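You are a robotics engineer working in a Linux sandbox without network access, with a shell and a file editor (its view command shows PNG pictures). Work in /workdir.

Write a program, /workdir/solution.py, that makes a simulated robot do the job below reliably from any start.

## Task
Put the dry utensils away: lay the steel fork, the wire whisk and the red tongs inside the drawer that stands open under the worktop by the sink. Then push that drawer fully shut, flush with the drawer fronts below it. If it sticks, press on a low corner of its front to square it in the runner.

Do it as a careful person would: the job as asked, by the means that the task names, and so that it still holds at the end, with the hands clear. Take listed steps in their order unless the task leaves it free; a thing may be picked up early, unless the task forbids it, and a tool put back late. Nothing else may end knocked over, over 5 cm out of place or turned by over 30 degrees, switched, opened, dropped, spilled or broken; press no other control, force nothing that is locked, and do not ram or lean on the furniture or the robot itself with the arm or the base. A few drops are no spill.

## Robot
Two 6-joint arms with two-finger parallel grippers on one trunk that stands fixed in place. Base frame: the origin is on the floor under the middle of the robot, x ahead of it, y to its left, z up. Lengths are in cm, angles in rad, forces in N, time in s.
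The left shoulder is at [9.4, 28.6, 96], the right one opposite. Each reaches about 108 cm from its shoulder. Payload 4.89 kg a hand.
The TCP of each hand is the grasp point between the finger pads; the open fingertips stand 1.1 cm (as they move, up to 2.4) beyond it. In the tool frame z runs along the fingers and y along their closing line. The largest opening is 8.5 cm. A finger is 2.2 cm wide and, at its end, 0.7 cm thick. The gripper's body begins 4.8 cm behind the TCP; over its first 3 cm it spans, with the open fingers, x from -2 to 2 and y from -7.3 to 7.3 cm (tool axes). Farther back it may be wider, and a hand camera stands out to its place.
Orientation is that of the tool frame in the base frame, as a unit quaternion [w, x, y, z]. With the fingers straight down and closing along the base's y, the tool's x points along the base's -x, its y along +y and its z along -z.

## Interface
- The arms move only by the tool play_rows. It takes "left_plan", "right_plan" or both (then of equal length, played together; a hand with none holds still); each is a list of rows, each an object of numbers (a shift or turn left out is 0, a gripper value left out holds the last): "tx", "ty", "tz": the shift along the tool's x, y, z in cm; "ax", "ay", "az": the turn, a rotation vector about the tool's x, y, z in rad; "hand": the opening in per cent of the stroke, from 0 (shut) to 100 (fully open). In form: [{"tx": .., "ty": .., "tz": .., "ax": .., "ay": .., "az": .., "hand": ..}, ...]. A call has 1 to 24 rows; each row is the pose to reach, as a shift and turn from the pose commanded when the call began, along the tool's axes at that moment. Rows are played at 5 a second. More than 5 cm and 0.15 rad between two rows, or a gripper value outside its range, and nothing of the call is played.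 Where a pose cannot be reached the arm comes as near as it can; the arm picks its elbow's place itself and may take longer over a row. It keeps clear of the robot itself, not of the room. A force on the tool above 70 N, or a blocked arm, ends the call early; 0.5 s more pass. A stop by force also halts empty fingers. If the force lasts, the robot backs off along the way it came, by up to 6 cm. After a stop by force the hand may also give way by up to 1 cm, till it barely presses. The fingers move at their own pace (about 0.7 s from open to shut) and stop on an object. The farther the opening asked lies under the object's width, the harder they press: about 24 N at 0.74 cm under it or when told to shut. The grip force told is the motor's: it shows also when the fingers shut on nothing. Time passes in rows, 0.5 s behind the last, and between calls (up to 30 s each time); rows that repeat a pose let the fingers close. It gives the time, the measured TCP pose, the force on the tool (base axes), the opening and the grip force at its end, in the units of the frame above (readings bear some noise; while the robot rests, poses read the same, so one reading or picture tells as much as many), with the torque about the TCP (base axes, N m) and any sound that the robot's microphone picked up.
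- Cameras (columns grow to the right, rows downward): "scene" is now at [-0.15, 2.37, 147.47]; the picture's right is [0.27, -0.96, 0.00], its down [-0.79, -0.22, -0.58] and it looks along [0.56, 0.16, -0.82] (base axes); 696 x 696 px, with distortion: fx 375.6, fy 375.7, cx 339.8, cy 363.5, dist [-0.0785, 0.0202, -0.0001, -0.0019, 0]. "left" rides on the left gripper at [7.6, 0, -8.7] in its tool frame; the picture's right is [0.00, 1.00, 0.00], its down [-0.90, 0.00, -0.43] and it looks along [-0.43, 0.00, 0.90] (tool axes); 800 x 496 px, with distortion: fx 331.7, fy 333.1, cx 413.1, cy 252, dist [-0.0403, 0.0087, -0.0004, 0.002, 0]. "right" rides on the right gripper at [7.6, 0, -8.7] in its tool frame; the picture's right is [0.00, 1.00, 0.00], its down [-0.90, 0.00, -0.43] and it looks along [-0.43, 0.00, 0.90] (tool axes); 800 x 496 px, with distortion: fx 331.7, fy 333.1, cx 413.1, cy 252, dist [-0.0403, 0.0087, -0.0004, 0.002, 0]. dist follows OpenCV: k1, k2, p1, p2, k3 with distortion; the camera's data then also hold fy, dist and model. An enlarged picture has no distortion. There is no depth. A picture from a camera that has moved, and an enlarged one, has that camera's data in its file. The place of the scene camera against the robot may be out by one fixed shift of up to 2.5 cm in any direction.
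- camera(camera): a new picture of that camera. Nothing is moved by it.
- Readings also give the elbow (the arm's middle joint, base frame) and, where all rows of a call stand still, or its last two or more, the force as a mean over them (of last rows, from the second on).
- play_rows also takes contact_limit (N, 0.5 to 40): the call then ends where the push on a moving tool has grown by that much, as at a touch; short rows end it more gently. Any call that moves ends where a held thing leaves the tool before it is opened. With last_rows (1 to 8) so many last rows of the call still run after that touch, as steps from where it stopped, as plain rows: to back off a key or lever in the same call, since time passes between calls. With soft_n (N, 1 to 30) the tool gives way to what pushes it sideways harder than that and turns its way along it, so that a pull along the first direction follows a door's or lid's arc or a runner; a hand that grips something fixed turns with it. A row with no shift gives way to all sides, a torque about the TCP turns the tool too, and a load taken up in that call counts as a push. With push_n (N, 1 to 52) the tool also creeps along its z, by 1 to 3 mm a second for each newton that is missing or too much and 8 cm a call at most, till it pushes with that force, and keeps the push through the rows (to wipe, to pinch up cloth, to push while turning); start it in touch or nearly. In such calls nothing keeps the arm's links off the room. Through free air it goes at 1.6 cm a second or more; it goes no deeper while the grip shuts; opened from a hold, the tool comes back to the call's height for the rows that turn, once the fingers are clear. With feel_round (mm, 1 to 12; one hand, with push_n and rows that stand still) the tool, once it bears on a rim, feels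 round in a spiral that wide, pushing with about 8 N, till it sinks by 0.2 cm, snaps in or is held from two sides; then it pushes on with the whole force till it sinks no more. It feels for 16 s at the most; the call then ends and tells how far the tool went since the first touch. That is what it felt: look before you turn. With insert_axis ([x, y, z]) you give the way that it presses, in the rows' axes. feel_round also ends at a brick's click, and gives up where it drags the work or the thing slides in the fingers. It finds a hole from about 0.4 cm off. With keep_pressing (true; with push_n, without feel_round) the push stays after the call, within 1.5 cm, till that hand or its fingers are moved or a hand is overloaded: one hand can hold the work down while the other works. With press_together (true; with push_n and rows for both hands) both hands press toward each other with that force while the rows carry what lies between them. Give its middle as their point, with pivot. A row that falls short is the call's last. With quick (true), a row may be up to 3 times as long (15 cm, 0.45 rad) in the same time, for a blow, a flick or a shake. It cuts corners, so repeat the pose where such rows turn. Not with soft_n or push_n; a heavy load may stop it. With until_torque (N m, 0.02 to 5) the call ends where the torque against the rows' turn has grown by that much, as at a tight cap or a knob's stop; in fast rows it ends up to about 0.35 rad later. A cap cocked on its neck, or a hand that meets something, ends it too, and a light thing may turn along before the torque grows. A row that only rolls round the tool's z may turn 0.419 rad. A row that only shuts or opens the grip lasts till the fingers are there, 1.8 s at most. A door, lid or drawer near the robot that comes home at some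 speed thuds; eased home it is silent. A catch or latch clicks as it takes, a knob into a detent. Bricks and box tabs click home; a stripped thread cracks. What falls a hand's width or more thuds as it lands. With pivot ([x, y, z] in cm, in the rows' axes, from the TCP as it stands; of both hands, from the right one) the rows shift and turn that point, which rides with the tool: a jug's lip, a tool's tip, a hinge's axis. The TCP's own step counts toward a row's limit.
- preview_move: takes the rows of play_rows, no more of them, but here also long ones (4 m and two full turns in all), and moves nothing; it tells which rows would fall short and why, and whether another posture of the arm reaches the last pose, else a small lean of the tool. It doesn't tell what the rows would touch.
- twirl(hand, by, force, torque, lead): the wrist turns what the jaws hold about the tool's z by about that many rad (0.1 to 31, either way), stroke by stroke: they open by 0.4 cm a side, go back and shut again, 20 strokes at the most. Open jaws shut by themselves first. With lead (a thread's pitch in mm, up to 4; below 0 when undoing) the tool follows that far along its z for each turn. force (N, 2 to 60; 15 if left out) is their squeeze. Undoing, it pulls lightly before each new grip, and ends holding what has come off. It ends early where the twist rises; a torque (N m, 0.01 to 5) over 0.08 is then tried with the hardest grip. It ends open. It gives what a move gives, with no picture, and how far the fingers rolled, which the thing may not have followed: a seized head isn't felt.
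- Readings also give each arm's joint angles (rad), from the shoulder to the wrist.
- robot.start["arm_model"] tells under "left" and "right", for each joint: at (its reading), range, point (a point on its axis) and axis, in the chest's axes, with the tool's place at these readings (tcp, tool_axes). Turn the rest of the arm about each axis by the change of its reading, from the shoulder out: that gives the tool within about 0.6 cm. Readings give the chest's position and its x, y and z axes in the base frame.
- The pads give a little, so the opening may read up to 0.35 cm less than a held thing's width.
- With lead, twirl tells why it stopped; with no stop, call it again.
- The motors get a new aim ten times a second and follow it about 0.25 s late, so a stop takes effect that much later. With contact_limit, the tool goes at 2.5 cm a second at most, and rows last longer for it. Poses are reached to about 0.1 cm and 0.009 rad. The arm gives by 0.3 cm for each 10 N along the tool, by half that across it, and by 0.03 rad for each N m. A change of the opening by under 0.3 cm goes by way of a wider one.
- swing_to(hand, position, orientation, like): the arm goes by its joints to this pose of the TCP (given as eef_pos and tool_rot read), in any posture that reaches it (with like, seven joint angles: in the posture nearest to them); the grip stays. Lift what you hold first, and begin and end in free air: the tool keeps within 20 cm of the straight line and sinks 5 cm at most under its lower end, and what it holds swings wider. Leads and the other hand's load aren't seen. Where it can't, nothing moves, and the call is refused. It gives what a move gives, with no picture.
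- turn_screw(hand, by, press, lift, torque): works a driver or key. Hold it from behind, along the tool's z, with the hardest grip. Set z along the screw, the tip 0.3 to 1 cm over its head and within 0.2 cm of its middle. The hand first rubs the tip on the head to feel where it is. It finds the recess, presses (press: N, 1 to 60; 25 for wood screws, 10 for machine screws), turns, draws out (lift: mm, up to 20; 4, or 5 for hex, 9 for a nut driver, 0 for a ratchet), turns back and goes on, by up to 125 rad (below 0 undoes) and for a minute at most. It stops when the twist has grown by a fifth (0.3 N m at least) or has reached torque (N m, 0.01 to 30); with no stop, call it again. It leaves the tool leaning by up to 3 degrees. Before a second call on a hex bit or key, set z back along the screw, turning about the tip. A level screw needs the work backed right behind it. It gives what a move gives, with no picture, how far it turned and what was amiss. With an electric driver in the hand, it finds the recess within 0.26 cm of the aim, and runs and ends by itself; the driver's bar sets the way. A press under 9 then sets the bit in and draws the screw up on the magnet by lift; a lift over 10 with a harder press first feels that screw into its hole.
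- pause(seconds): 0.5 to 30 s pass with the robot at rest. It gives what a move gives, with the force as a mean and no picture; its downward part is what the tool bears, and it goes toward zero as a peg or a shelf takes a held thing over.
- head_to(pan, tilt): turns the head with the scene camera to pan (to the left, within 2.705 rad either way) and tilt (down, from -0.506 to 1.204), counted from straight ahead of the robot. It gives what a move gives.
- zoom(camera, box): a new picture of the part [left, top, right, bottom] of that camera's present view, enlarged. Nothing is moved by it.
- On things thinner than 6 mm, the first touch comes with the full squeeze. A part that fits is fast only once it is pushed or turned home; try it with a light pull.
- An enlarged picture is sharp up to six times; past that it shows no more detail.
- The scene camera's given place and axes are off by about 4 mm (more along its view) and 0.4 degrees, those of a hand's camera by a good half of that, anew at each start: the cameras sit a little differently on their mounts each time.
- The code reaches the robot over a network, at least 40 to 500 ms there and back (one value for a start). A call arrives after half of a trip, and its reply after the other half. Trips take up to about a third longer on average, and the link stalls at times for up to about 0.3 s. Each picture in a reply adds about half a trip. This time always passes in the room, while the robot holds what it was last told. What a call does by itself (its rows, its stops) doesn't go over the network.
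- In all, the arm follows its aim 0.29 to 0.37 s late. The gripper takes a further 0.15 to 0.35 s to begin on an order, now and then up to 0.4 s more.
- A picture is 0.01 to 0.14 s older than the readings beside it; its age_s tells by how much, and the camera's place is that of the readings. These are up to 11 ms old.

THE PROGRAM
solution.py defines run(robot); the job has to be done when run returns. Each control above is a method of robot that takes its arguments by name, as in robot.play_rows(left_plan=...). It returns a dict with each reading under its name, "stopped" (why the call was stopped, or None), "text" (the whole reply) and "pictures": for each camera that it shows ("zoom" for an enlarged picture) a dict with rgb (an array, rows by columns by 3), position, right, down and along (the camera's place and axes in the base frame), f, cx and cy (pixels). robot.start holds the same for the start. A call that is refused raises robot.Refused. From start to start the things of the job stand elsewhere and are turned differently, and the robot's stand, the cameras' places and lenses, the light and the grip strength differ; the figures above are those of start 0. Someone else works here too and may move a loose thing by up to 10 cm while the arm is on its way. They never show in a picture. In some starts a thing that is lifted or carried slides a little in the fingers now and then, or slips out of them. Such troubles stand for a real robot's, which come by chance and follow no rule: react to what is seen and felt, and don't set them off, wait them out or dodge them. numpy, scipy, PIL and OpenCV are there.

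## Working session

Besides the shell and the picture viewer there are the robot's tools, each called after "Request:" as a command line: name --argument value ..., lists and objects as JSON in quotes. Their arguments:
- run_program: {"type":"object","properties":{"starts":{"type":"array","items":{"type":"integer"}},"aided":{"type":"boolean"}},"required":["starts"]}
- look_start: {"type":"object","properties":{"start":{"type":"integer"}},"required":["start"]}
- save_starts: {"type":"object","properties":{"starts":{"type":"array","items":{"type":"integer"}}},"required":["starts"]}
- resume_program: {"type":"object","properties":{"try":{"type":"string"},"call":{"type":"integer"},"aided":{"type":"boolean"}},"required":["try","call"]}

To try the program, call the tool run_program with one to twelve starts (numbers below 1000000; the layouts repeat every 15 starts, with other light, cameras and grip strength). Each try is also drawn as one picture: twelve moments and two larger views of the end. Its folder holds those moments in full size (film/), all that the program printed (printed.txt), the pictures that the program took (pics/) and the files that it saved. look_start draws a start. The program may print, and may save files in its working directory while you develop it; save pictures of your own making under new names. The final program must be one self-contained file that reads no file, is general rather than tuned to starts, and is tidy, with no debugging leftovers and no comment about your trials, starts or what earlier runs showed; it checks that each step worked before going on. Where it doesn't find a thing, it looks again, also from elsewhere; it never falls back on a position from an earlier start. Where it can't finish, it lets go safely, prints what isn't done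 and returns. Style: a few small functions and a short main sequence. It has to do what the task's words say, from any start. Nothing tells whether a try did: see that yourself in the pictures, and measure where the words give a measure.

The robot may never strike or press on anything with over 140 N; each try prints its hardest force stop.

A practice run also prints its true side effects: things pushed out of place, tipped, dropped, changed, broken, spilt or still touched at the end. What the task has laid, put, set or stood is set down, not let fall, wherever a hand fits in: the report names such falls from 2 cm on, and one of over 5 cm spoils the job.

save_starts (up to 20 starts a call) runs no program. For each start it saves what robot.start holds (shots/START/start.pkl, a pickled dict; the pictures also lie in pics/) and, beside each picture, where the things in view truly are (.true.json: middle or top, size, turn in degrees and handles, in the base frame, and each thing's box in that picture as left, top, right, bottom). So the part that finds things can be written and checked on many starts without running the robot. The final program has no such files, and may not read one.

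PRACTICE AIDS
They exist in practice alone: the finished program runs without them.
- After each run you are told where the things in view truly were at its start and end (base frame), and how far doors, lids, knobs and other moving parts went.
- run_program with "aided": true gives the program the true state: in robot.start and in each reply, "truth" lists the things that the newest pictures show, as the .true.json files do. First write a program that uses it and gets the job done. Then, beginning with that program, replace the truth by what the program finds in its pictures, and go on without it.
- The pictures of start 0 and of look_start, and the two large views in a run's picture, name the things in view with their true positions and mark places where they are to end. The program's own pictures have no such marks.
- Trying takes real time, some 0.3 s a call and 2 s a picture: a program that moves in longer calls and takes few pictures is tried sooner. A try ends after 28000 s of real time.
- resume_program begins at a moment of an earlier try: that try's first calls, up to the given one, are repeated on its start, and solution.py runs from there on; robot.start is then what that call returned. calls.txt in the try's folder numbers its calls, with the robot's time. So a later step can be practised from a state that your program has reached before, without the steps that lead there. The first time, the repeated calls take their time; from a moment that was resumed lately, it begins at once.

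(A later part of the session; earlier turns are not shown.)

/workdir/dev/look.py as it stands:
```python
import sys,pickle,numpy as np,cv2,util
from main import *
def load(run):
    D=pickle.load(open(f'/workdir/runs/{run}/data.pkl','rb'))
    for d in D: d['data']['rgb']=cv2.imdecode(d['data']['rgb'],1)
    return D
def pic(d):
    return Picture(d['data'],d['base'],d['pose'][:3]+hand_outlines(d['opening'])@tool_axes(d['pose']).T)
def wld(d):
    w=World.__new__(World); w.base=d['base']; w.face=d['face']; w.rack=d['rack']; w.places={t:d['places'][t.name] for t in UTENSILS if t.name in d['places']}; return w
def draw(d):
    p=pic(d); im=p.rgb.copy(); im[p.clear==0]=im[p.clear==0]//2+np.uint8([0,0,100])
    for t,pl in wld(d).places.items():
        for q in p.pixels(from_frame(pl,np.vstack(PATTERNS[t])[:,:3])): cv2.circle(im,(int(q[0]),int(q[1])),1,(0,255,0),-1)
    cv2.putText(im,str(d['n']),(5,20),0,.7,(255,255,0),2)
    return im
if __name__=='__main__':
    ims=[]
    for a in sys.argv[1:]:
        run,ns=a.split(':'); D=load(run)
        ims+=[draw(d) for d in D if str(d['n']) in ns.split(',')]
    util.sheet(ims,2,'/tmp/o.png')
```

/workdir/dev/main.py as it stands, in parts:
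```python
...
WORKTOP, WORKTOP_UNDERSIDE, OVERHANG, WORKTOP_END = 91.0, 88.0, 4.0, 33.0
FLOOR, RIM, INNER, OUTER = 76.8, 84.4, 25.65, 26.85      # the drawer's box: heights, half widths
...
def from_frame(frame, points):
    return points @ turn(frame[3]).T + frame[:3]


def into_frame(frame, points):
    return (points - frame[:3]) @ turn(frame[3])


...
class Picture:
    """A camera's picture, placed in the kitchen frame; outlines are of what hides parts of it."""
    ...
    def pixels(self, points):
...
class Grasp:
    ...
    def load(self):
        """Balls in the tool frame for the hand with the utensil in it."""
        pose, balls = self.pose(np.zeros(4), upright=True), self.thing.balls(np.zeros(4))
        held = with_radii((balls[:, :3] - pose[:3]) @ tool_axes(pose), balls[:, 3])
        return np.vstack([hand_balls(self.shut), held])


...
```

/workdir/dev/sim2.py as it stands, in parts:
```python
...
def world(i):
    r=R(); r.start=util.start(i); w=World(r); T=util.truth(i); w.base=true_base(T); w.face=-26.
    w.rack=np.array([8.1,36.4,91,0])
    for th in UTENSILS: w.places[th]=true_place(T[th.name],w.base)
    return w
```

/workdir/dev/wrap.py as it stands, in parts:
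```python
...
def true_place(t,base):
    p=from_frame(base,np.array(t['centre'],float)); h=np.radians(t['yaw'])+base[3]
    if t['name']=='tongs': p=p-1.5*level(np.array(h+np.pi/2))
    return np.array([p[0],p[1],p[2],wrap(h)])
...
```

```bash
cd /workdir; export OMP_NUM_THREADS=1 OPENBLAS_NUM_THREADS=1; ls runs | tail -30; cat dev/chk.py; python dev/chk.py 028_start2026; cat runs/028_start2026/printed.txt
```

```text
027_start1021
027_start1022
027_start1023
027_start1024
027_start1025
027_start1026
027_start1027
027_start1028
027_start1029
027_start1030
027_start1031
028_start1032
028_start1033
028_start1034
028_start2012
028_start2013
028_start2016
028_start2018
028_start2021
028_start2022
028_start2023
028_start2024
028_start2026
029_start2016
030_start2016
031_start2016
032_start195
032_start199
032_start206
032_start210
import sys,glob,cv2,util
ims=[]
for run in sys.argv[1:]:
    fs=sorted(glob.glob(f'/workdir/runs/{run}/film/*.png'))[-2:]
    ps=[f for f in sorted(glob.glob(f'/workdir/runs/{run}/pics/*.png')) if 'left' in f or 'right' in f or 'zoom' in f][-1:]
    for f in ps+fs:
        im=cv2.imread(f)[...,::-1].copy(); s=500/im.shape[0]; im=cv2.resize(im,None,fx=s,fy=s)
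        im=cv2.copyMakeBorder(im,0,0,0,max(0,810-im.shape[1]),0)[:, :810] if f in ps else im
        cv2.putText(im,run+' '+f.split('/')[-1],(5,20),0,.6,(255,0,255),2); ims.append(im)
import numpy as np
rows=[np.hstack(ims[k:k+3]) for k in range(0,len(ims),3)]
cv2.imwrite('/tmp/o.png',np.vstack(rows)[...,::-1])
The drawer is shut.
```

```bash
cd /workdir; cat dev/t33.py; cat dev/raw.py; cat dev/sim2.py; cat dev/wrap.py; cat dev/sol_wrap.py
```

```text
import look,sim2,util,pickle; from main import *
np.set_printoptions(suppress=True,linewidth=200,precision=2)
ims=[]; keep=[]
for run in ('032_start199','032_start206','032_start210','032_start195','022_start148'):
    for d in look.load(run):
        t=d['truth'].get('fork')
        if not t: continue
        z=t['centre'][2]; z=z-91 if z>88 else z-76.7
        if abs(z-1.1)>.07 and z<2: keep.append((run,d['n'],round(z,1),'dist' in d['data'] and bool(np.any(d['data']['dist']))))
print(keep)
for run,n in [k[:2] for k in keep if k[2]>.5][::3][:12]+[k[:2] for k in keep if k[2]<.5][:3]:
    d=[d for d in look.load(run) if d['n']==n][0]; P=look.pic(d); pl=sim2.true_place(d['truth']['fork'],d['base'])
    g=np.stack(np.meshgrid(np.arange(-14,14,.05),np.arange(5,-5,-.05)),-1); g=np.dstack([g,np.full(g.shape[:2],.9)])
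    im=cv2.remap(P.rgb,P.pixels(from_frame(pl,g)),None,cv2.INTER_LINEAR); cv2.putText(im,'%s %d %s'%(run[-3:],n,into_frame(pl,P.eye).round()),(5,15),0,.5,(255,0,255),1); ims.append(im)
while len(ims)%3: ims.append(ims[0]*0)
cv2.imwrite('/tmp/o.png',np.vstack([np.hstack(ims[k:k+3]) for k in range(0,len(ims),3)])[...,::-1])
import glob,json,util,sim2; from main import *
np.set_printoptions(suppress=True,linewidth=200,precision=2)
def load(run,n):
    f=glob.glob(f'/workdir/runs/{run}/pics/%03d_*.png'%n)[-1]
    d={k:np.array(v) if isinstance(v,list) else v for k,v in json.load(open(f[:-3]+'json')).items()}; d['rgb']=cv2.imread(f)[...,::-1].copy()
    if d.get('dist') is None: d.pop('dist',None)
    return d
def draw(P,w,th,place,n):
    im=P.rgb.copy(); pts=from_frame(place,np.vstack(PATTERNS[th])[:,:3]); ok=w.in_sight(pts,P.eye,th)
    for q,o in zip(P.pixels(pts),ok): cv2.circle(im,(int(q[0]),int(q[1])),1,(0,255,0) if o else (255,0,255),-1)
    cv2.putText(im,str(n),(5,20),0,.7,(255,255,0),2); return im
import sys,time,util,numpy as np
from main import *
np.set_printoptions(suppress=True,linewidth=200,precision=2)
class R: pass
def true_place(t,base):
    p=from_frame(base,np.array(t['centre'],float)); h=np.radians(t['yaw'])+base[3]
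    if t['name']=='tongs': p=p-1.5*level(np.array(h+np.pi/2))
    return np.array([p[0],p[1],WORKTOP if p[2]>88 else FLOOR,wrap(h)])
def true_base(T):
    d=T['top sink drawer']; yaw=np.radians(T['top sink drawer inside']['yaw'])
    o=np.array([*d['handles'][0][:2],0])+level(np.array(yaw+np.pi/2))*(d['now']-.2)
    return np.array([*(turn(-yaw)@-o),-yaw])
def world(i):
    r=R(); r.start=util.start(i); w=World(r); T=util.truth(i); w.base=true_base(T); w.face=-26.
    w.rack=np.array([8.1,36.4,91,0])
    for th in UTENSILS: w.places[th]=true_place(T[th.name],w.base)
    return w
"""dev wrapper: logs scores against the truth; the control never uses the truth"""
import sys,pickle,time,numpy as np
import main
from main import *
np.set_printoptions(suppress=True,linewidth=200,precision=1)
LOG=open('log.txt','w'); DATA=[]; S={'truth':{}, 'n':0}
def log(*a): print(*a,file=LOG,flush=True)
def true_place(t,base):
    p=from_frame(base,np.array(t['centre'],float)); h=np.radians(t['yaw'])+base[3]
    if t['name']=='tongs': p=p-1.5*level(np.array(h+np.pi/2))
    return np.array([p[0],p[1],p[2],wrap(h)])
def true_base(T):
    d=T['top sink drawer']; yaw=np.radians(T['top sink drawer inside']['yaw'])
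    o=np.array([*d['handles'][0][:2],0])+level(np.array(yaw+np.pi/2))*(d['now']-.2)
    return np.array([*(turn(-yaw)@-o),-yaw])
_call=World.call
def call(self,control,**a):
    S['w']=self
    r=_call(self,control,**a); S['n']+=1
    if r.get('pictures'):
        S['truth']={t['name']:t for t in r.get('truth',[]) or []}
        if 'base' not in S and 'top sink drawer' in S['truth'] and 'top sink drawer inside' in S['truth']: S['base']=true_base(S['truth'])
        for k,p in r['pictures'].items(): log(S['n'],'t=%.0f'%self.readings['clock'],control,a.get('camera'),'eye',from_frame(self.base,p['position']))
    short=[l for l in r['text'].split('\n') if 'out of reach' in l]
    if short: log(S['n'],'SHORT',short[0][:200])
    heard=[l for l in r['text'].split('\n') if 'heard' in l]
    if r.get('stopped') or heard: log(S['n'],'t=%.0f'%self.readings['clock'],'  stop:',str(r.get('stopped')).replace('the force on the tool changed by as much as was asked','TOUCH').split(';')[0][11:80],heard,[x.pose() for x in self.arms if x.side+'_plan' in a])
    return r
World.call=call
_match=Layer.match
def match(self,pattern,area,*a,**k):
    t0=time.process_time(); s,p=_match(self,pattern,area,*a,**k)
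    name=getattr(self,'name','other'); err=''
    w=S['w']
    if name in S['truth']:
        tp=true_place(S['truth'][name],w.base); d=into_frame(tp,p[:3])
        err='true %s err %.1f %.1f %.0fdeg'%(tp[:3],d[0],d[1],np.degrees(wrap(p[3]-tp[3])))
    log('    match',name,'%.2f'%s,p[:3],round(np.degrees(p[3])),err,'%.1fs'%(time.process_time()-t0))
    return s,p
Layer.match=match
_lf=main.layer_for
def layer_for(w,p,t,z):
    L=_lf(w,p,t,z); L.name=t.name; return L
main.layer_for=layer_for
_pic=Arm.picture
def picture(self,of=None):
    p=_pic(self,of); w=self.world
    DATA.append(dict(n=S['n'],data={k:v for k,v in p.data.items()},clear=np.packbits(p.clear>0),base=w.base.copy(),face=w.face,rack=w.rack,truth=S['truth'],places={t.name:v for t,v in w.places.items()},pose=self.pose(),opening=self.opening,side=self.side))
    return p
Arm.picture=picture
def logged(name,show=lambda r:''):
    f=getattr(main,name)
    def g(*a,**k):
        log(S['n'],'>',name,*[x.name for x in a if isinstance(x,Utensil)])
        try: r=f(*a,**k)
        except Trouble as t: log(S['n'],'<',name,'TROUBLE',t); raise
        log(S['n'],'<',name,show(r)); return r
    setattr(main,name,g)
logged('find_drawer',lambda r:'base %s face %.1f true %s'%(S['w'].base*[1,1,1,57.3],S['w'].face,S.get('base',np.zeros(4))*[1,1,1,57.3]))
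logged('fit_drawer',str)
logged('plan_grasp',lambda r:'%s at %.1f flip %.0f pitch %.0f roll %.0f o%.1f goal %s'%(r[0].arm.side,r[0].grip,r[0].flip,np.degrees(r[0].pitch),np.degrees(r[0].roll),r[0].opening,r[1]*[1,1,1,57.3]))
logged('get_ready_to_push',lambda r:'%s %s'%(r[0].side,r[1][0]))
logged('take',lambda r:str([round(a.opening,2) for a in S['w'].arms]))
for n in ('lay','survey','clear_hands'): logged(n)
for n in ('push','touch'): logged(n,lambda r:'%.2f'%r)
def run(robot):
    try: main.run(robot)
    finally:
        log('end',S['n'],S['w'].readings['clock'])
        for d in DATA: d['data']['rgb']=cv2.imencode('.png',d['data']['rgb'])[1]
        pickle.dump(DATA,open('data.pkl','wb'))
import sys; sys.path.insert(0,'/workdir/dev')
from wrap import run
```

View /tmp/o.png

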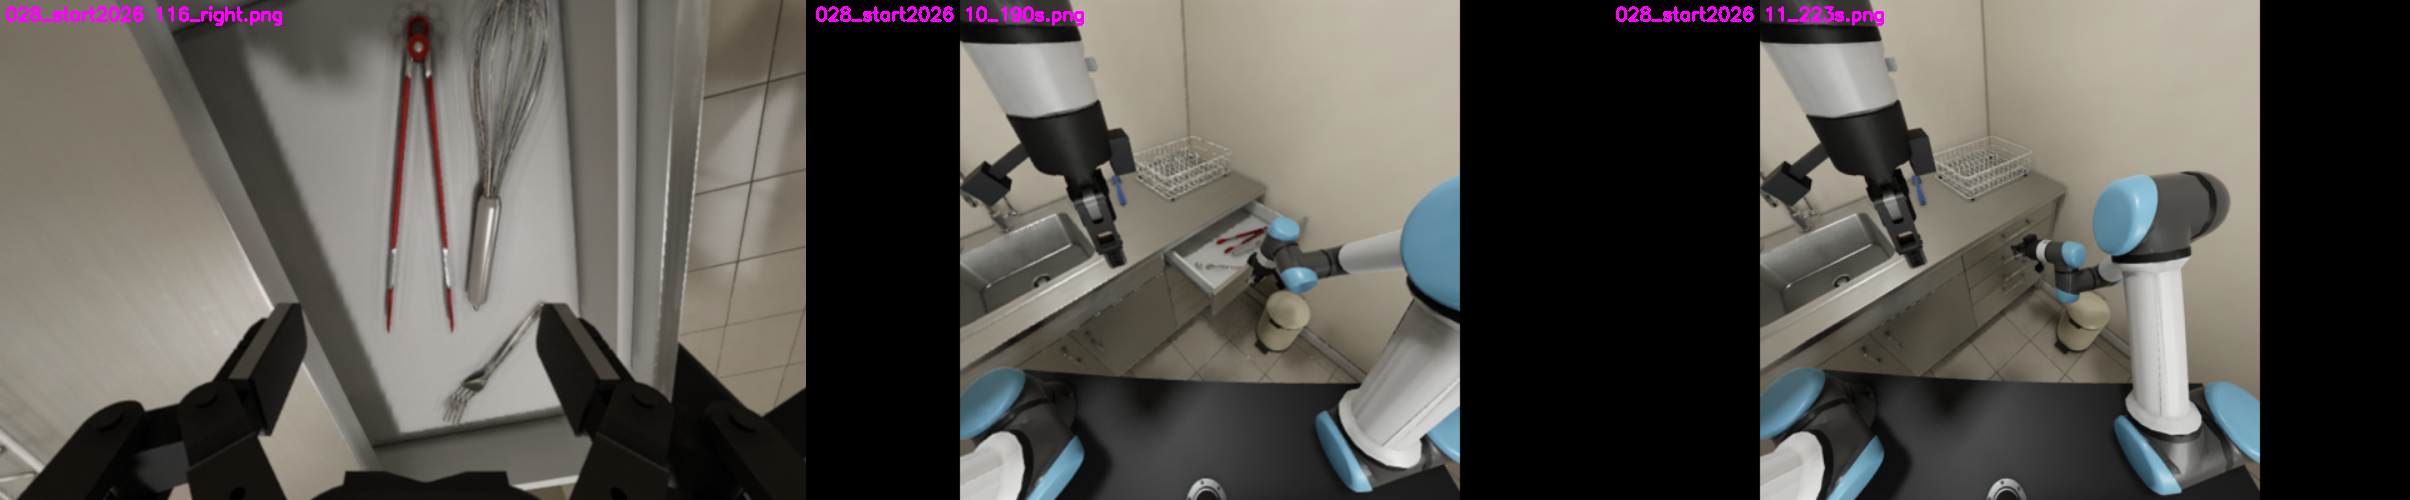

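```bash
cd /workdir/dev; export OMP_NUM_THREADS=1 OPENBLAS_NUM_THREADS=1; cat look.py | head -30; for r in 032_start199 032_start210 032_start195 032_start206; do echo == $r; ls ../runs/$r; grep -n "fork" ../runs/$r/log.txt | grep true | awk '{print}' | tail -12; done; ls ../runs/028_start2016/pics | tail -22 | tr '\n' ' '
```

```text
import sys,pickle,numpy as np,cv2,util
from main import *
def load(run):
    D=pickle.load(open(f'/workdir/runs/{run}/data.pkl','rb'))
    for d in D: d['data']['rgb']=cv2.imdecode(d['data']['rgb'],1)
    return D
def pic(d):
    return Picture(d['data'],d['base'],d['pose'][:3]+hand_outlines(d['opening'])@tool_axes(d['pose']).T)
def wld(d):
    w=World.__new__(World); w.base=d['base']; w.face=d['face']; w.rack=d['rack']; w.places={t:d['places'][t.name] for t in UTENSILS if t.name in d['places']}; return w
def draw(d):
    p=pic(d); im=p.rgb.copy(); im[p.clear==0]=im[p.clear==0]//2+np.uint8([0,0,100])
    for t,pl in wld(d).places.items():
        for q in p.pixels(from_frame(pl,np.vstack(PATTERNS[t])[:,:3])): cv2.circle(im,(int(q[0]),int(q[1])),1,(0,255,0),-1)
    cv2.putText(im,str(d['n']),(5,20),0,.7,(255,255,0),2)
    return im
if __name__=='__main__':
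    ims=[]
    for a in sys.argv[1:]:
        run,ns=a.split(':'); D=load(run)
        ims+=[draw(d) for d in D if str(d['n']) in ns.split(',')]
    util.sheet(ims,2,'/tmp/o.png')
== 032_start199
calls.txt
film
film.png
log.txt
pics
printed.txt
solution.py
59:    match fork 0.40 [-15.7   7.   91. ] -35 true [-25.   29.   91.9] err 13.7 -19.6 -23deg 0.4s
61:    match fork 0.52 [-31.2  31.1  91. ] 161 true [-25.   29.   91.9] err -6.5 0.7 173deg 0.5s
63:    match fork 0.56 [-21.6   6.4  91. ] -19 true [-25.   29.   91.9] err 8.0 -21.4 -7deg 0.4s
65:    match fork 0.33 [-19.8   1.9  76.8] -163 true [-25.   29.   91.9] err 10.7 -25.5 -151deg 0.3s
67:    match fork 0.36 [-18.    8.9  91. ] 138 true [-25.   29.   91.9] err 11.0 -18.3 150deg 0.4s
69:    match fork 0.48 [-24.8  29.4  91. ] -19 true [-25.   29.   91.9] err 0.1 0.4 -7deg 0.5s
71:    match fork 0.45 [-24.8  29.1  91. ] -17 true [-25.   29.   91.9] err 0.2 0.1 -5deg 0.4s
73:    match fork 0.31 [23.2 -3.3 76.8] 99 true [-25.   29.   91.9] err 53.9 -21.6 111deg 0.3s
75:    match fork 0.41 [-15.9   7.3  91. ] -35 true [-25.   29.   91.9] err 13.4 -19.3 -23deg 0.4s
77:    match fork 0.55 [-31.1  31.3  91. ] 163 true [-25.   29.   91.9] err -6.5 1.0 175deg 0.5s
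79:    match fork 0.54 [-21.7   6.5  91. ] -22 true [-25.   29.   91.9] err 7.8 -21.4 -10deg 0.5s
81:    match fork 0.26 [-19.4   0.7  76.8] -178 true [-25.   29.   91.9] err 11.3 -26.5 -166deg 0.3s
== 032_start210
calls.txt
film
film.png
log.txt
pics
printed.txt
solution.py
190:    match fork 0.64 [-27.8  25.7  91. ] -173 true [-28.   25.7  91.9] err -0.2 0.0 3deg 0.3s
194:    match fork 0.81 [-28.3  24.   91. ] -176 true [-28.   24.4  92.1] err 0.3 0.3 0deg 0.3s
196:    match fork 0.78 [-27.8  24.2  91. ] -177 true [-28.   24.4  92.1] err -0.2 0.2 -1deg 0.3s
198:    match fork 0.64 [-27.8  24.1  91. ] -177 true [-28.   24.4  92.1] err -0.2 0.2 -1deg 0.3s
202:    match fork 0.64 [-27.8  24.2  91. ] -176 true [-28.   24.4  92.1] err -0.3 0.2 0deg 0.3s
208:    match fork 0.27 [-15.2   1.3  91. ] -155 true [-28.   24.4  92.1] err -11.3 23.8 21deg 0.4s
210:    match fork 0.98 [-28.3  24.3  91. ] -175 true [-28.   24.4  92.1] err 0.2 0.0 1deg 0.5s
213:    match fork 0.77 [-27.9  24.1  91. ] -178 true [-28.   24.4  92.1] err -0.1 0.2 -2deg 0.3s
215:    match fork 0.74 [-27.8  24.1  91. ] -177 true [-28.   24.4  92.1] err -0.2 0.2 -1deg 0.3s
219:    match fork 0.63 [-27.8  24.1  91. ] -177 true [-28.   24.4  92.1] err -0.3 0.2 -1deg 0.2s
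225:    match fork 0.29 [-15.    1.2  91. ] -156 true [-28.1  24.7  92.1] err -10.2 24.9 17deg 0.4s
227:    match fork 0.97 [-28.3  24.6  91. ] -174 true [-28.1  24.7  92.1] err 0.2 0.1 -1deg 0.5s
== 032_start195
calls.txt
film
film.png
log.txt
pics
printed.txt
solution.py
165:    match fork 0.87 [-28.   24.4  91. ] 167 true [-27.3  24.3  92.1] err 0.7 0.1 -1deg 0.2s
169:    match fork 0.73 [-27.3  23.5  91. ] 165 true [-27.5  23.5  92.1] err -0.3 -0.1 -1deg 0.3s
171:    match fork 0.62 [-27.6  23.7  91. ] 164 true [-27.5  23.5  92.1] err 0.1 -0.1 -2deg 0.3s
173:    match fork 0.67 [-27.3  23.5  91. ] 167 true [-27.5  23.5  92.1] err -0.3 -0.1 1deg 0.3s
177:    match fork 0.70 [-27.3  23.4  91. ] 165 true [-27.5  23.5  92.1] err -0.3 0.0 -1deg 0.3s
183:    match fork 0.28 [20.5 20.8 91. ] 3 true [-27.5  23.5  92.1] err -47.2 -9.1 -163deg 0.4s
185:    match fork 0.84 [-27.2  23.5  91. ] 165 true [-27.5  23.5  92.1] err -0.4 -0.1 -1deg 0.5s
188:    match fork 0.63 [-27.2  23.4  91. ] 166 true [-27.5  23.5  92.1] err -0.4 -0.0 -0deg 0.3s
190:    match fork 0.60 [-27.   23.2  91. ] 165 true [-27.5  23.5  92.1] err -0.6 0.1 -1deg 0.3s
194:    match fork 0.69 [-28.6  23.7  91. ] 165 true [-27.5  23.5  92.1] err 1.1 0.0 -0deg 0.2s
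200:    match fork 0.30 [20.7 20.2 91. ] -6 true [-27.5  23.9  92.1] err -48.0 -5.6 -175deg 0.4s
202:    match fork 0.85 [-27.4  24.1  91. ] 170 true [-27.5  23.9  92.1] err -0.1 -0.3 1deg 0.5s
== 032_start206
calls.txt
film
film.png
log.txt
pics
printed.txt
solution.py
115:    match fork 0.30 [20.1 19.9 91. ] -7 true [-30.5  27.   92.3] err 44.3 -25.7 -29deg 0.5s
117:    match fork 0.47 [-23.4   1.6  91. ] -151 true [-30.5  27.   92.3] err -3.0 -26.3 -173deg 0.7s
119:    match fork 0.52 [-25.2   1.6  91. ] -151 true [-30.5  27.   92.3] err -4.6 -25.6 -173deg 0.6s
121:    match fork 0.33 [11.2  2.8 76.8] -8 true [-30.5  27.   92.3] err 29.5 -38.2 -30deg 0.4s
123:    match fork 0.32 [-4.3 10.7 91. ] 163 true [-30.5  27.   92.3] err 18.1 -25.0 141deg 0.4s
125:    match fork 0.49 [-29.5  26.7  91. ] 28 true [-30.5  27.   92.3] err 0.8 -0.7 5deg 0.5s
127:    match fork 0.50 [-30.7  25.8  91. ] 21 true [-30.5  27.   92.3] err -0.6 -1.1 -1deg 0.5s
129:    match fork 0.20 [23.4 -3.2 76.8] 94 true [-30.5  27.   92.3] err 38.5 -48.3 72deg 0.4s
131:    match fork 0.30 [20.  19.9 91. ] -7 true [-30.5  27.   92.3] err 44.2 -25.7 -29deg 0.4s
133:    match fork 0.45 [-30.   26.7  91. ] 27 true [-30.5  27.   92.3] err 0.3 -0.5 5deg 0.5s
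135:    match fork 0.42 [-29.7  26.8  91. ] 28 true [-30.5  27.   92.3] err 0.7 -0.5 6deg 0.6s
137:    match fork 0.22 [-23.5  -6.8  76.8] 82 true [-30.5  27.   92.3] err -6.2 -33.9 60deg 0.4s
189_zoom.json 189_zoom.png 191_zoom.json 191_zoom.png 194_zoom.json 194_zoom.png 196_zoom.json 196_zoom.png 199_zoom.json 199_zoom.png 201_zoom.json 201_zoom.png 203_zoom.json 203_zoom.png 207_zoom.json 207_zoom.png 210_zoom.json 210_zoom.png 213_zoom.json 213_zoom.png 215_zoom.json 215_zoom.png 
```

```bash
cd /workdir/dev; grep -h "< take" ../runs/02[0-6]*/log.txt | grep -v TROUBLE | sed 's/.*\[//; s/\]//; s/np.float64//g; s/[(),]/ /g' | python -c "
import sys,numpy as np
v=np.array([[float(x) for x in l.split()] for l in sys.stdin]).ravel()
print(np.sort(v[v<1.0]).round(2)); o=v[v>8]; print(o.mean(),o.std(),o.min(),o.max())"; cat wrap_roll.py
```

```text
[0.44 0.71 0.71 0.72 0.72 0.73 0.76 0.76 0.78 0.78 0.79 0.79 0.79 0.8
 0.8  0.81 0.81 0.81 0.81 0.81 0.82 0.82 0.82 0.82 0.83 0.83 0.83 0.83
 0.84 0.84 0.84 0.84 0.84 0.84 0.84 0.84 0.84 0.84 0.84 0.84 0.84 0.84
 0.85 0.85 0.85 0.85 0.85 0.85 0.85 0.85 0.86 0.86 0.86 0.86 0.86 0.86
 0.86 0.86 0.87 0.87 0.88]
8.517399999999999 0.020147125518709997 8.46 8.55
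"""dev: how well does the fork stay in a hand that leans across it?"""
import wrap,main
from wrap import *
def run(robot):
    w=World(robot); main.find_drawer(w); main.find_rack(w); main.survey(w,list(UTENSILS))
    k=int(abs(w.readings['left_force'][0])*10+abs(w.readings['right_force'][1])*10); r=np.random.default_rng(k)
    trials=[(0,-1.3,0)]+[(ro,g,p) for ro in (12,18,25,35) for g,p in ((-1.3,0),(0.7,25),(5.8,0))]
    trials=[trials[0]]+[trials[1:][i] for i in np.argsort([t[0]+r.uniform(0,12) for t in trials[1:]])]
    for ro,grip,pitch in trials:
        if FORK not in w.places: print('fork not found',S['truth'].get('fork',{}).get('centre')); return
        opts=[]
        for arm in w.arms:
            for flip in (0,np.pi):
                for sp in (1,-1):
                    for sr in (1,-1):
                        g=Grasp(arm,FORK,w.places[FORK],grip,flip,np.radians(pitch*sp),np.radians(ro*sr),1.2); pose=g.pose(g.place)
                        poses=np.array([backed_off(pose,by) for by in (0.3,4,9,13)]+[pose+RAISE*6])
                        room=arm.room(poses,np.vstack([hand_balls(g.opening),hand_balls(g.shut)[:2]]),but=FORK).min()
                        opts.append((min(room,.8)-.001*np.linalg.norm((arm.unwound(pose)-arm.pose())*[1,1,1,0,0,20]),len(opts),g))
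        room,_,g=max(opts)
        if room<.3: print(ro,grip,pitch,'no room'); continue
        arm=g.arm
        try:
            for _ in range(3):
                pose=g.pose(w.places[FORK]); g.place=w.places[FORK]; arm.travel(backed_off(pose,13),pose); arm.grip(FULL_OPENING)
                if lies_still(g): break
            arm.grip(g.opening); arm.follow(backed_off(g.pose(w.places[FORK]),5)); lies_still(g)
            main.take(g); start=arm.pose(); O=[arm.opening]
            for n in range(7):
                st=arm.go(start+RAISE*(3+2*(n%2))-AHEAD*4*(n%2),shift=0.8); O.append(arm.opening)
                if st or arm.opening<.05: break
            arm.go(start,shift=.5,contact_limit=5); O.append(arm.opening); arm.grip(3); arm.follow(backed_off(arm.pose(),13)); arm.grip(FULL_OPENING)
            ok=find_again(w,arm.picture(),FORK)
            print('roll',ro,'grip',grip,'pitch',pitch,' '.join('%.2f'%o for o in O),'z %.1f'%S['truth']['fork']['centre'][2] if 'fork' in S['truth'] else '',ok)
            if not ok: main.survey(w,[FORK])
        except Trouble as t:
            print(ro,grip,pitch,t); main.clear_hands(w); main.survey(w,[FORK])
```

```bash
cd /workdir/dev; export OMP_NUM_THREADS=1 OPENBLAS_NUM_THREADS=1; cat > t34.py <<'E'
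import re,glob,raw,sim2,util; from main import *
def cases():
    out=[]
    for run,lay,frm in (('032_start199',4,58),('032_start206',11,114)):
        L=open(f'/workdir/runs/{run}/log.txt').read().split('\n'); base=None; n=None
        m=[l for l in L if '< find_drawer' in l][0]; b=np.array(re.search(r'base \[(.*?)\]',m).group(1).split(),float)/[1,1,1,57.3]
        for i,l in enumerate(L):
            if 'eye' in l: n=int(l.split()[0])
            if i>=frm and 'match fork' in l and 'true' in l:
                g=re.search(r'\[(.*?)\] (-?\d+) true \[(.*?)\] err \S+ \S+ (-?\d+)deg',l)
                t=np.array(g.group(3).split(),float); h=np.radians(int(g.group(2))-int(g.group(4)))
                out.append((run,n,b,np.array([t[0],t[1],WORKTOP,h])))
    b=sim2.world(6).base; p=from_frame(b,np.array([56.9,-11.9,0])); 
    for f in sorted(glob.glob('/workdir/runs/028_start2016/pics/*.png')):
        n=int(f.split('/')[-1][:3])
        if n>=161: out.append(('028_start2016',n,b,np.array([p[0],p[1],FLOOR,np.radians(67)+b[3]])))
    keep=[]
    for run,n,b,pl in out:
        try: P=Picture(raw.load(run,n),b)
        except IndexError: continue
        q=P.pixels(from_frame(pl,np.array([[-10,0,1],[10,0,1.]])))
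        if (q>0).all() and (q<P.rgb.shape[1::-1]).all() and (pl[2]==WORKTOP or P.eye[1]<8): keep.append((run,n,b,pl,P))
    return keep
if __name__=='__main__':
    ims=[]
    for run,n,b,pl,P in cases():
        g=np.stack(np.meshgrid(np.arange(-14,14,.05),np.arange(5,-5,-.05)),-1); g=np.dstack([g,np.full(g.shape[:2],.9)])
        im=cv2.remap(P.rgb,P.pixels(from_frame(pl,g)),None,cv2.INTER_LINEAR); cv2.putText(im,'%s %d %s'%(run[-4:],n,into_frame(pl,P.eye).round()),(5,15),0,.5,(255,0,255),1); ims.append(im)
    print(len(ims)); ims=ims[:21]
    while len(ims)%3: ims.append(ims[0]*0)
    cv2.imwrite('/tmp/o.png',np.vstack([np.hstack(ims[k:k+3]) for k in range(0,len(ims),3)])[...,::-1])
E
python t34.py
```

```text
7
```

View /tmp/o.png

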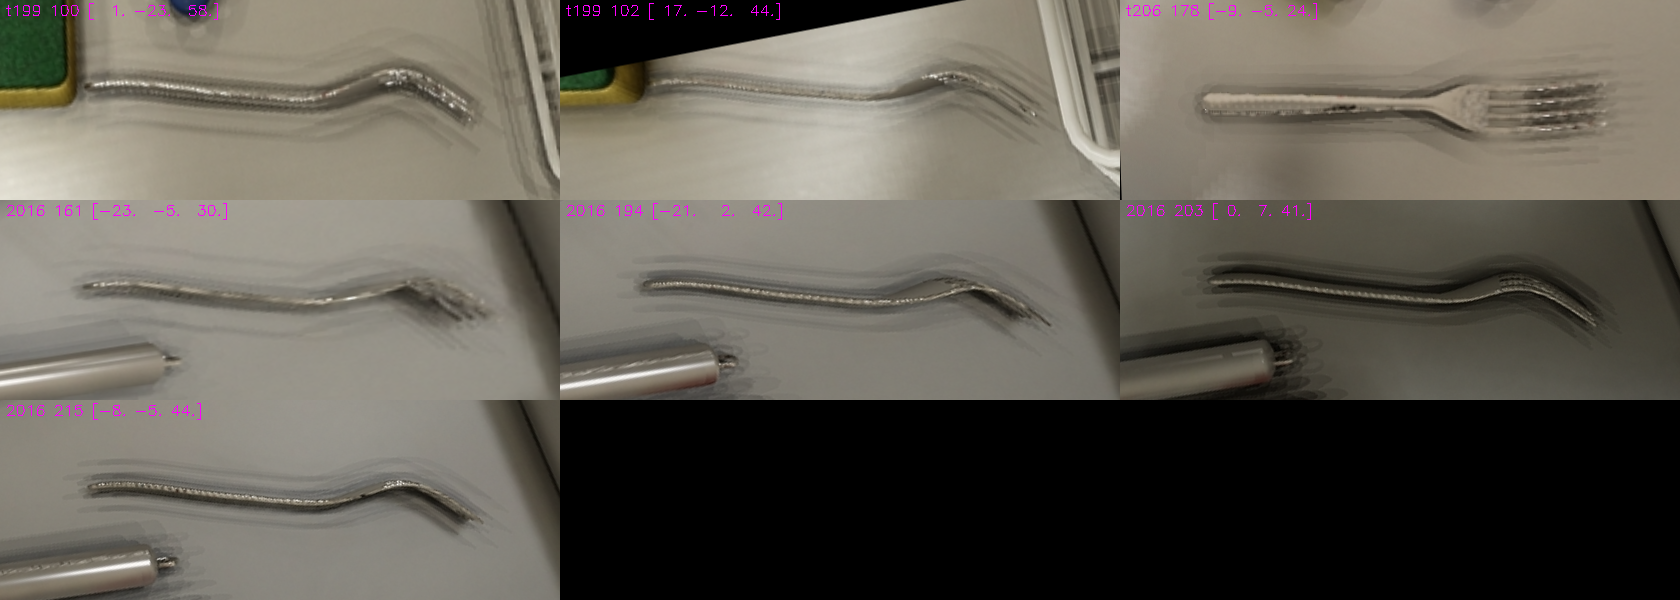

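```bash
cd /workdir/dev; ls ../runs/032_start206/pics | grep png | tr '\n' ' '; echo; sed -n 100,130p ../runs/032_start206/log.txt | cut -c1-150; cat ../runs/032_start206/printed.txt; python - <<'E'
import glob,re
for f in sorted(glob.glob('/workdir/runs/0[12]*/log.txt')):
    zs=[]
    for l in open(f):
        g=re.search(r'match fork (\S+).*true \[(.*?)\]',l)
        if g:
            z=float(g.group(2).split()[2]); z=round(z-(91 if z>88 else 76.7),1)
            if not zs or abs(zs[-1]-z)>.15: zs.append(z)
    if any(abs(z-1.1)>.15 for z in zs): print(f.split('/')[-2],zs)
print(len(glob.glob('/workdir/runs/0[12]*/log.txt')))
E
```

```text
000_left.png 000_right.png 000_scene.png 003_scene.png 007_zoom.png 009_zoom.png 012_zoom.png 015_zoom.png 018_left.png 021_left.png 026_left.png 043_left.png 046_left.png 049_left.png 057_left.png 074_left.png 077_left.png 080_left.png 088_left.png 100_left.png 102_left.png 106_left.png 111_left.png 118_zoom.png 120_zoom.png 123_zoom.png 125_left.png 128_left.png 135_left.png 151_left.png 153_left.png 156_left.png 163_left.png 178_left.png 180_left.png 183_left.png 190_left.png 205_left.png 207_left.png 209_zoom.png 211_zoom.png 213_zoom.png 217_zoom.png 220_zoom.png 223_zoom.png 225_zoom.png 227_zoom.png 229_zoom.png 231_zoom.png 234_zoom.png 237_zoom.png 
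151 t=272 camera left eye [-40.8  16.4 101.8]
    match fork 0.86 [-30.6  26.6  91. ] 22 true [-30.5  26.9  92.1] err -0.1 -0.2 1deg 0.3s
151 > take
153 t=277   stop: row 10 (left hand): TOUCH [] [array([-30.3,  25.8,  94.2,   0.6,  -0.2,   0.4])]
157 t=281 camera left eye [-39.1  18.9  97.9]
    match fork 0.75 [-30.9  26.5  91. ] 21 true [-30.5  26.9  92.1] err -0.5 -0.2 -0deg 0.3s
158 < take [0.42, 8.51]
170 t=308 camera left eye [-42.   11.8 108.8]
    match fork 0.56 [-30.8  25.9  91. ] 27 true [-30.5  27.   92.3] err -0.6 -1.0 4deg 0.3s
172 t=311 camera left eye [-29.   18.5 114.5]
    match fork 0.45 [-30.8  26.1  91. ] 25 true [-30.5  27.   92.3] err -0.6 -0.7 3deg 0.3s
172 > clear_hands
172 < clear_hands 
172 > survey
174 t=316 zoom left eye [  5.9   4.1 134.5]
    match fork 0.30 [20.1 19.9 91. ] -7 true [-30.5  27.   92.3] err 44.3 -25.7 -29deg 0.5s
176 t=320 zoom left eye [-28.5  17.6 145.1]
    match fork 0.47 [-23.4   1.6  91. ] -151 true [-30.5  27.   92.3] err -3.0 -26.3 -173deg 0.7s
178 t=324 zoom left eye [ -9.6  13.3 135.2]
    match fork 0.52 [-25.2   1.6  91. ] -151 true [-30.5  27.   92.3] err -4.6 -25.6 -173deg 0.6s
181 t=332 zoom right eye [ -0.2 -10.5 120.8]
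    match fork 0.33 [11.2  2.8 76.8] -8 true [-30.5  27.   92.3] err 29.5 -38.2 -30deg 0.4s
184 t=338 zoom left eye [ -7.3  -1.6 130.8]
    match fork 0.32 [-4.3 10.7 91. ] 163 true [-30.5  27.   92.3] err 18.1 -25.0 141deg 0.4s
186 t=343 zoom left eye [-39.7   5.9 147.7]
    match fork 0.49 [-29.5  26.7  91. ] 28 true [-30.5  27.   92.3] err 0.8 -0.7 5deg 0.5s
188 t=346 zoom left eye [-29.7   7.3 141.5]
    match fork 0.50 [-30.7  25.8  91. ] 21 true [-30.5  27.   92.3] err -0.6 -1.1 -1deg 0.5s
190 t=350 zoom left eye [-14.8 -19.  117. ]
    match fork 0.20 [23.4 -3.2 76.8] 94 true [-30.5  27.   92.3] err 38.5 -48.3 72deg 0.4s
192 t=354 zoom left eye [  5.7   4.1 134.3]
roll 0 grip -1.3 pitch 0 0.80 0.80 0.80 0.80 0.80 0.80 0.80 0.80 0.80 z 92.1 True
roll 18 grip 0.7 pitch 25 0.74 0.74 0.74 0.74 0.74 0.74 0.74 0.74 0.74 z 92.1 True
roll 18 grip -1.3 pitch 0 0.85 0.85 0.85 0.85 0.00 0.00 z 92.1 True
12 5.8 0 the fingers missed the fork
roll 12 grip 0.7 pitch 25 0.76 0.76 0.76 0.76 0.76 0.76 0.76 0.76 0.76 z 92.1 True
roll 12 grip -1.3 pitch 0 0.82 0.82 0.82 0.82 0.82 0.82 0.82 0.82 0.82 z 92.1 True
roll 25 grip 0.7 pitch 25 0.42 0.31 0.31 0.31 0.31 0.31 0.31 0.31 0.31 z 92.3 True
18 5.8 0 the fork could not be seen at the same place again
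fork not found [56.0, 51.0, 92.3]
017_start60 [1.1, 0.2]
019_start92 [1.1, 2.8, 2.4]
020_start107 [1.1, 2.9, 1.1]
020_start108 [1.1, 2.9, 0.9]
020_start114 [1.1, 2.9, 1.1]
020_start118 [1.1, 2.3, 1.1]
022_start137 [1.1, 3.2, 1.1]
022_start142 [1.1, 1.7, 1.1]
103
```

```bash
cd /workdir/dev; export OMP_NUM_THREADS=1 OPENBLAS_NUM_THREADS=1; tail -25 ../runs/020_start108/log.txt | cut -c1-140; grep -n "match fork" ../runs/020_start108/log.txt | cut -c1-120; cat > t34.py <<'E'
import re,glob,raw,sim2,util,look; from main import *
def logbase(run):
    m=[l for l in open(f'/workdir/runs/{run}/log.txt') if '< find_drawer' in l][0]
    return np.array(re.search(r'base \[(.*?)\]',m).group(1).split(),float)/[1,1,1,57.3]
def cases():
    b6=sim2.world(6).base; p=from_frame(b6,np.array([56.9,-11.9,0])); keep=[]
    for run,b,frm,pl in (('032_start199',logbase('032_start199'),93,[-25,29,WORKTOP,np.radians(-12)]),
                         ('032_start206',logbase('032_start206'),200,[-30.5,27,WORKTOP,np.radians(22)]),
                         ('028_start2016',b6,161,[p[0],p[1],FLOOR,np.radians(67)+b6[3]])):
        pl=np.array(pl)
        for f in sorted(glob.glob(f'/workdir/runs/{run}/pics/*.png')):
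            n=int(f.split('/')[-1][:3])
            if n<frm: continue
            P=Picture(raw.load(run,n),b); q=P.pixels(from_frame(pl,np.array([[-10,0,1],[10,0,1.]])))
            if (q>0).all() and (q<P.rgb.shape[1::-1]).all() and (pl[2]==WORKTOP or P.eye[1]<8): keep.append((run,n,b,pl,P))
    for run in ('020_start108',):
        for d in look.load(run):
            t=d['truth'].get('fork')
            if t and abs((t['centre'][2]-(91 if t['centre'][2]>88 else 76.7))-.9)<.1: keep.append((run,d['n'],d['base'],sim2.true_place(t,d['base']),look.pic(d)))
    return keep
if __name__=='__main__':
    ims=[]
    for run,n,b,pl,P in cases():
        g=np.stack(np.meshgrid(np.arange(-14,14,.05),np.arange(5,-5,-.05)),-1); g=np.dstack([g,np.full(g.shape[:2],.9)])
        im=cv2.remap(P.rgb,P.pixels(from_frame(pl,g)),None,cv2.INTER_LINEAR); cv2.putText(im,'%s %d %s'%(run[-4:],n,into_frame(pl,P.eye).round()),(5,15),0,.5,(255,0,255),1); ims.append(im)
    print(len(ims)); ims=ims[:27]
    while len(ims)%3: ims.append(ims[0]*0)
    cv2.imwrite('/tmp/o.png',np.vstack([np.hstack(ims[k:k+3]) for k in range(0,len(ims),3)])[...,::-1])
E
python t34.py
```

```text
    match tongs 1.04 [ 5.  -9.2 76.8] 177 true [ 4.7 -9.1 78.2] err -0.3 0.0 0deg 0.1s
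    match whisk 0.83 [  8.1 -14.4  76.8] 1 true [  8.  -14.   79.4] err 0.0 -0.4 1deg 0.3s
    match fork 0.58 [-23.5  -2.9  76.8] 82 true [-12.  -12.1  77.6] err 11.7 -9.0 -97deg 0.4s
155 t=284 zoom right eye [ -4.5 -10.4 121.3]
    match fork 0.17 [30.4 20.8 91. ] 57 true [-12.  -12.1  77.6] err -41.9 -33.5 -123deg 0.4s
158 t=289 zoom left eye [-38.3  -9.6 142.5]
    match fork 0.38 [-47.1  19.7  91. ] -101 true [-12.  -12.1  77.6] err 35.6 -31.3 79deg 0.7s
160 t=292 zoom left eye [-21.9  -7.  133.6]
    match fork 0.23 [-30.8  30.   91. ] 157 true [-12.  -12.1  77.6] err 19.4 -41.8 -22deg 0.6s
163 t=296 zoom left eye [-15.1 -16.4 118. ]
    match tongs 1.00 [ 5.3 -9.3 76.8] 177 true [ 4.7 -9.1 78.2] err -0.6 0.2 0deg 0.1s
    match whisk 0.75 [  8.  -14.2  76.8] 1 true [  8.  -14.   79.4] err -0.0 -0.2 1deg 0.3s
    match fork 0.54 [-10.3 -12.5  76.8] 0 true [-12.  -12.1  77.6] err -1.6 0.4 -180deg 0.4s
166 t=303 zoom right eye [  6.1   3.8 134.4]
    match fork 0.12 [30.  19.5 91. ] 34 true [-12.  -12.1  77.6] err -41.5 -32.2 -146deg 0.4s
168 t=306 zoom right eye [-19.9  -9.4 142.2]
    match fork 0.38 [-45.7  18.9  91. ] 79 true [-12.  -12.1  77.6] err 34.2 -30.5 -100deg 0.5s
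170 t=308 zoom right eye [ -4.8   1.1 137.5]
    match fork 0.20 [-36.2  30.3  91. ] 25 true [-12.  -12.1  77.6] err 24.8 -42.1 -155deg 0.6s
172 t=311 zoom right eye [ -1.9 -10.8 121. ]
    match tongs 0.95 [ 5.4 -9.2 76.8] 177 true [ 4.7 -9.1 78.2] err -0.7 -0.0 -0deg 0.1s
    match whisk 0.88 [  8.2 -14.1  76.8] 0 true [  8.  -14.   79.4] err 0.1 -0.1 0deg 0.3s
    match fork 0.48 [ -1.9 -11.7  76.8] -169 true [-12.  -12.1  77.6] err -10.1 -0.5 12deg 0.4s
172 < survey 
end 172 311.4
17:    match fork 0.29 [-18.3  21.6  91. ] -11 true [-24.2  22.8  92.1] err -5.9 -0.9 -171deg 0.5s
20:    match fork 0.72 [-24.1  22.6  91. ] 157 true [-24.2  22.8  92.1] err -0.1 0.1 -3deg 0.7s
22:    match fork 0.89 [-23.5  22.6  91. ] 160 true [-24.2  22.8  92.1] err -0.7 -0.0 0deg 0.6s
27:    match fork 1.04 [-24.3  23.   91. ] 161 true [-24.2  22.8  92.1] err 0.2 -0.2 1deg 0.3s
29:    match fork 0.99 [-24.2  23.   91. ] 160 true [-24.2  22.8  92.1] err 0.1 -0.2 -1deg 0.2s
33:    match fork 0.94 [-24.2  23.   91. ] 161 true [-24.2  22.8  92.1] err 0.1 -0.2 1deg 0.2s
40:    match fork 0.53 [-18.3  14.9  91. ] 140 true [-19.6  14.7  93.9] err -0.8 -1.0 3deg 0.4s
42:    match fork 0.71 [-19.  15.  91.] 141 true [-19.6  14.7  93.9] err -0.3 -0.7 5deg 0.6s
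44:    match fork 0.73 [-18.7  14.5  91. ] 142 true [-19.6  14.7  93.9] err -0.8 -0.5 6deg 0.5s
46:    match fork 0.42 [ 9.   3.3 76.8] -173 true [-19.6  14.7  93.9] err -28.5 -11.6 51deg 0.4s
51:    match fork 0.63 [-19.7  15.1  91. ] 140 true [-19.6  14.7  93.9] err 0.3 -0.2 4deg 0.3s
53:    match fork 0.68 [-20.9  15.6  91. ] 137 true [-19.6  14.7  93.9] err 1.5 0.2 1deg 0.2s
61:    match fork 0.53 [-18.3  15.   91. ] 140 true [-19.6  14.7  93.9] err -0.7 -1.1 3deg 0.5s
63:    match fork 0.72 [-19.1  15.1  91. ] 141 true [-19.6  14.7  93.9] err -0.1 -0.7 5deg 0.5s
65:    match fork 0.74 [-18.5  14.4  91. ] 143 true [-19.6  14.7  93.9] err -1.1 -0.6 7deg 0.5s
67:    match fork 0.39 [-19.8   1.7  76.8] -174 true [-19.6  14.7  93.9] err -8.9 9.5 50deg 0.4s
72:    match fork 0.79 [-20.   14.9  91. ] 136 true [-19.6  14.7  93.9] err 0.4 0.1 -0deg 0.2s
74:    match fork 0.83 [-19.7  14.7  91. ] 137 true [-19.6  14.7  93.9] err 0.0 0.0 1deg 0.2s
78:    match fork 0.86 [-19.8  14.9  91. ] 135 true [-19.6  14.7  93.9] err 0.3 -0.0 -1deg 0.2s
84:    match fork 0.40 [-13.  -11.   76.8] -180 true [-11.9 -11.2  77.6] err 1.1 -0.3 -6deg 0.1s
87:    match fork 0.42 [ 9.2  3.3 76.8] -173 true [-11.9 -11.2  77.6] err -22.6 -12.1 1deg 0.3s
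89:    match fork 0.28 [-14.7  13.3  91. ] 170 true [-11.9 -11.2  77.6] err 0.2 -24.7 -17deg 0.5s
91:    match fork 0.38 [-45.7  18.6  91. ] 79 true [-11.9 -11.2  77.6] err 30.4 -33.2 -107deg 0.7s
93:    match fork 0.45 [-32.8  16.   91. ] 175 true [-11.9 -11.2  77.6] err 17.9 -29.3 -11deg 0.7s
95:    match fork 0.48 [-12.6 -11.3  76.8] 178 true [-11.9 -11.2  77.6] err 0.7 0.1 -8deg 0.4s
97:    match fork 0.29 [-18.5  12.3  91. ] 5 true [-11.9 -11.2  77.6] err 4.1 -24.1 179deg 0.4s
99:    match fork 0.38 [-47.1  19.8  91. ] -101 true [-11.9 -11.2  77.6] err 31.7 -34.5 72deg 0.4s
101:    match fork 0.38 [-33.7  16.5  91. ] -176 true [-11.9 -11.2  77.6] err 18.7 -29.9 -3deg 0.4s
103:    match fork 0.60 [-23.5  -3.3  76.8] 82 true [-11.9 -11.2  77.6] err 10.7 -9.1 -104deg 0.3s
105:    match fork 0.28 [21.7 16.8 91. ] 35 true [-11.9 -11.2  77.6] err -36.3 -24.3 -151deg 0.3s
107:    match fork 0.53 [-48.3  37.   91. ] -112 true [-11.9 -11.2  77.6] err 31.1 -51.8 62deg 0.4s
109:    match fork 0.50 [-32.6  15.8  91. ] 177 true [-11.9 -11.2  77.6] err 17.8 -29.1 -9deg 0.4s
145:    match fork 0.13 [28.  21.8 91. ] 39 true [-12.  -12.1  77.6] err -39.5 -34.5 -140deg 0.4s
147:    match fork 0.53 [-48.4  36.8  91. ] -111 true [-12.  -12.1  77.6] err 37.1 -48.4 69deg 0.6s
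149:    match fork 0.21 [-35.6  28.3  91. ] 64 true [-12.  -12.1  77.6] err 24.3 -40.1 -115deg 0.5s
153:    match fork 0.58 [-23.5  -2.9  76.8] 82 true [-12.  -12.1  77.6] err 11.7 -9.0 -97deg 0.4s
155:    match fork 0.17 [30.4 20.8 91. ] 57 true [-12.  -12.1  77.6] err -41.9 -33.5 -123deg 0.4s
157:    match fork 0.38 [-47.1  19.7  91. ] -101 true [-12.  -12.1  77.6] err 35.6 -31.3 79deg 0.7s
159:    match fork 0.23 [-30.8  30.   91. ] 157 true [-12.  -12.1  77.6] err 19.4 -41.8 -22deg 0.6s
163:    match fork 0.54 [-10.3 -12.5  76.8] 0 true [-12.  -12.1  77.6] err -1.6 0.4 -180deg 0.4s
165:    match fork 0.12 [30.  19.5 91. ] 34 true [-12.  -12.1  77.6] err -41.5 -32.2 -146deg 0.4s
167:    match fork 0.38 [-45.7  18.9  91. ] 79 true [-12.  -12.1  77.6] err 34.2 -30.5 -100deg 0.5s
169:    match fork 0.20 [-36.2  30.3  91. ] 25 true [-12.  -12.1  77.6] err 24.8 -42.1 -155deg 0.6s
173:    match fork 0.48 [ -1.9 -11.7  76.8] -169 true [-12.  -12.1  77.6] err -10.1 -0.5 12deg 0.4s
51
```

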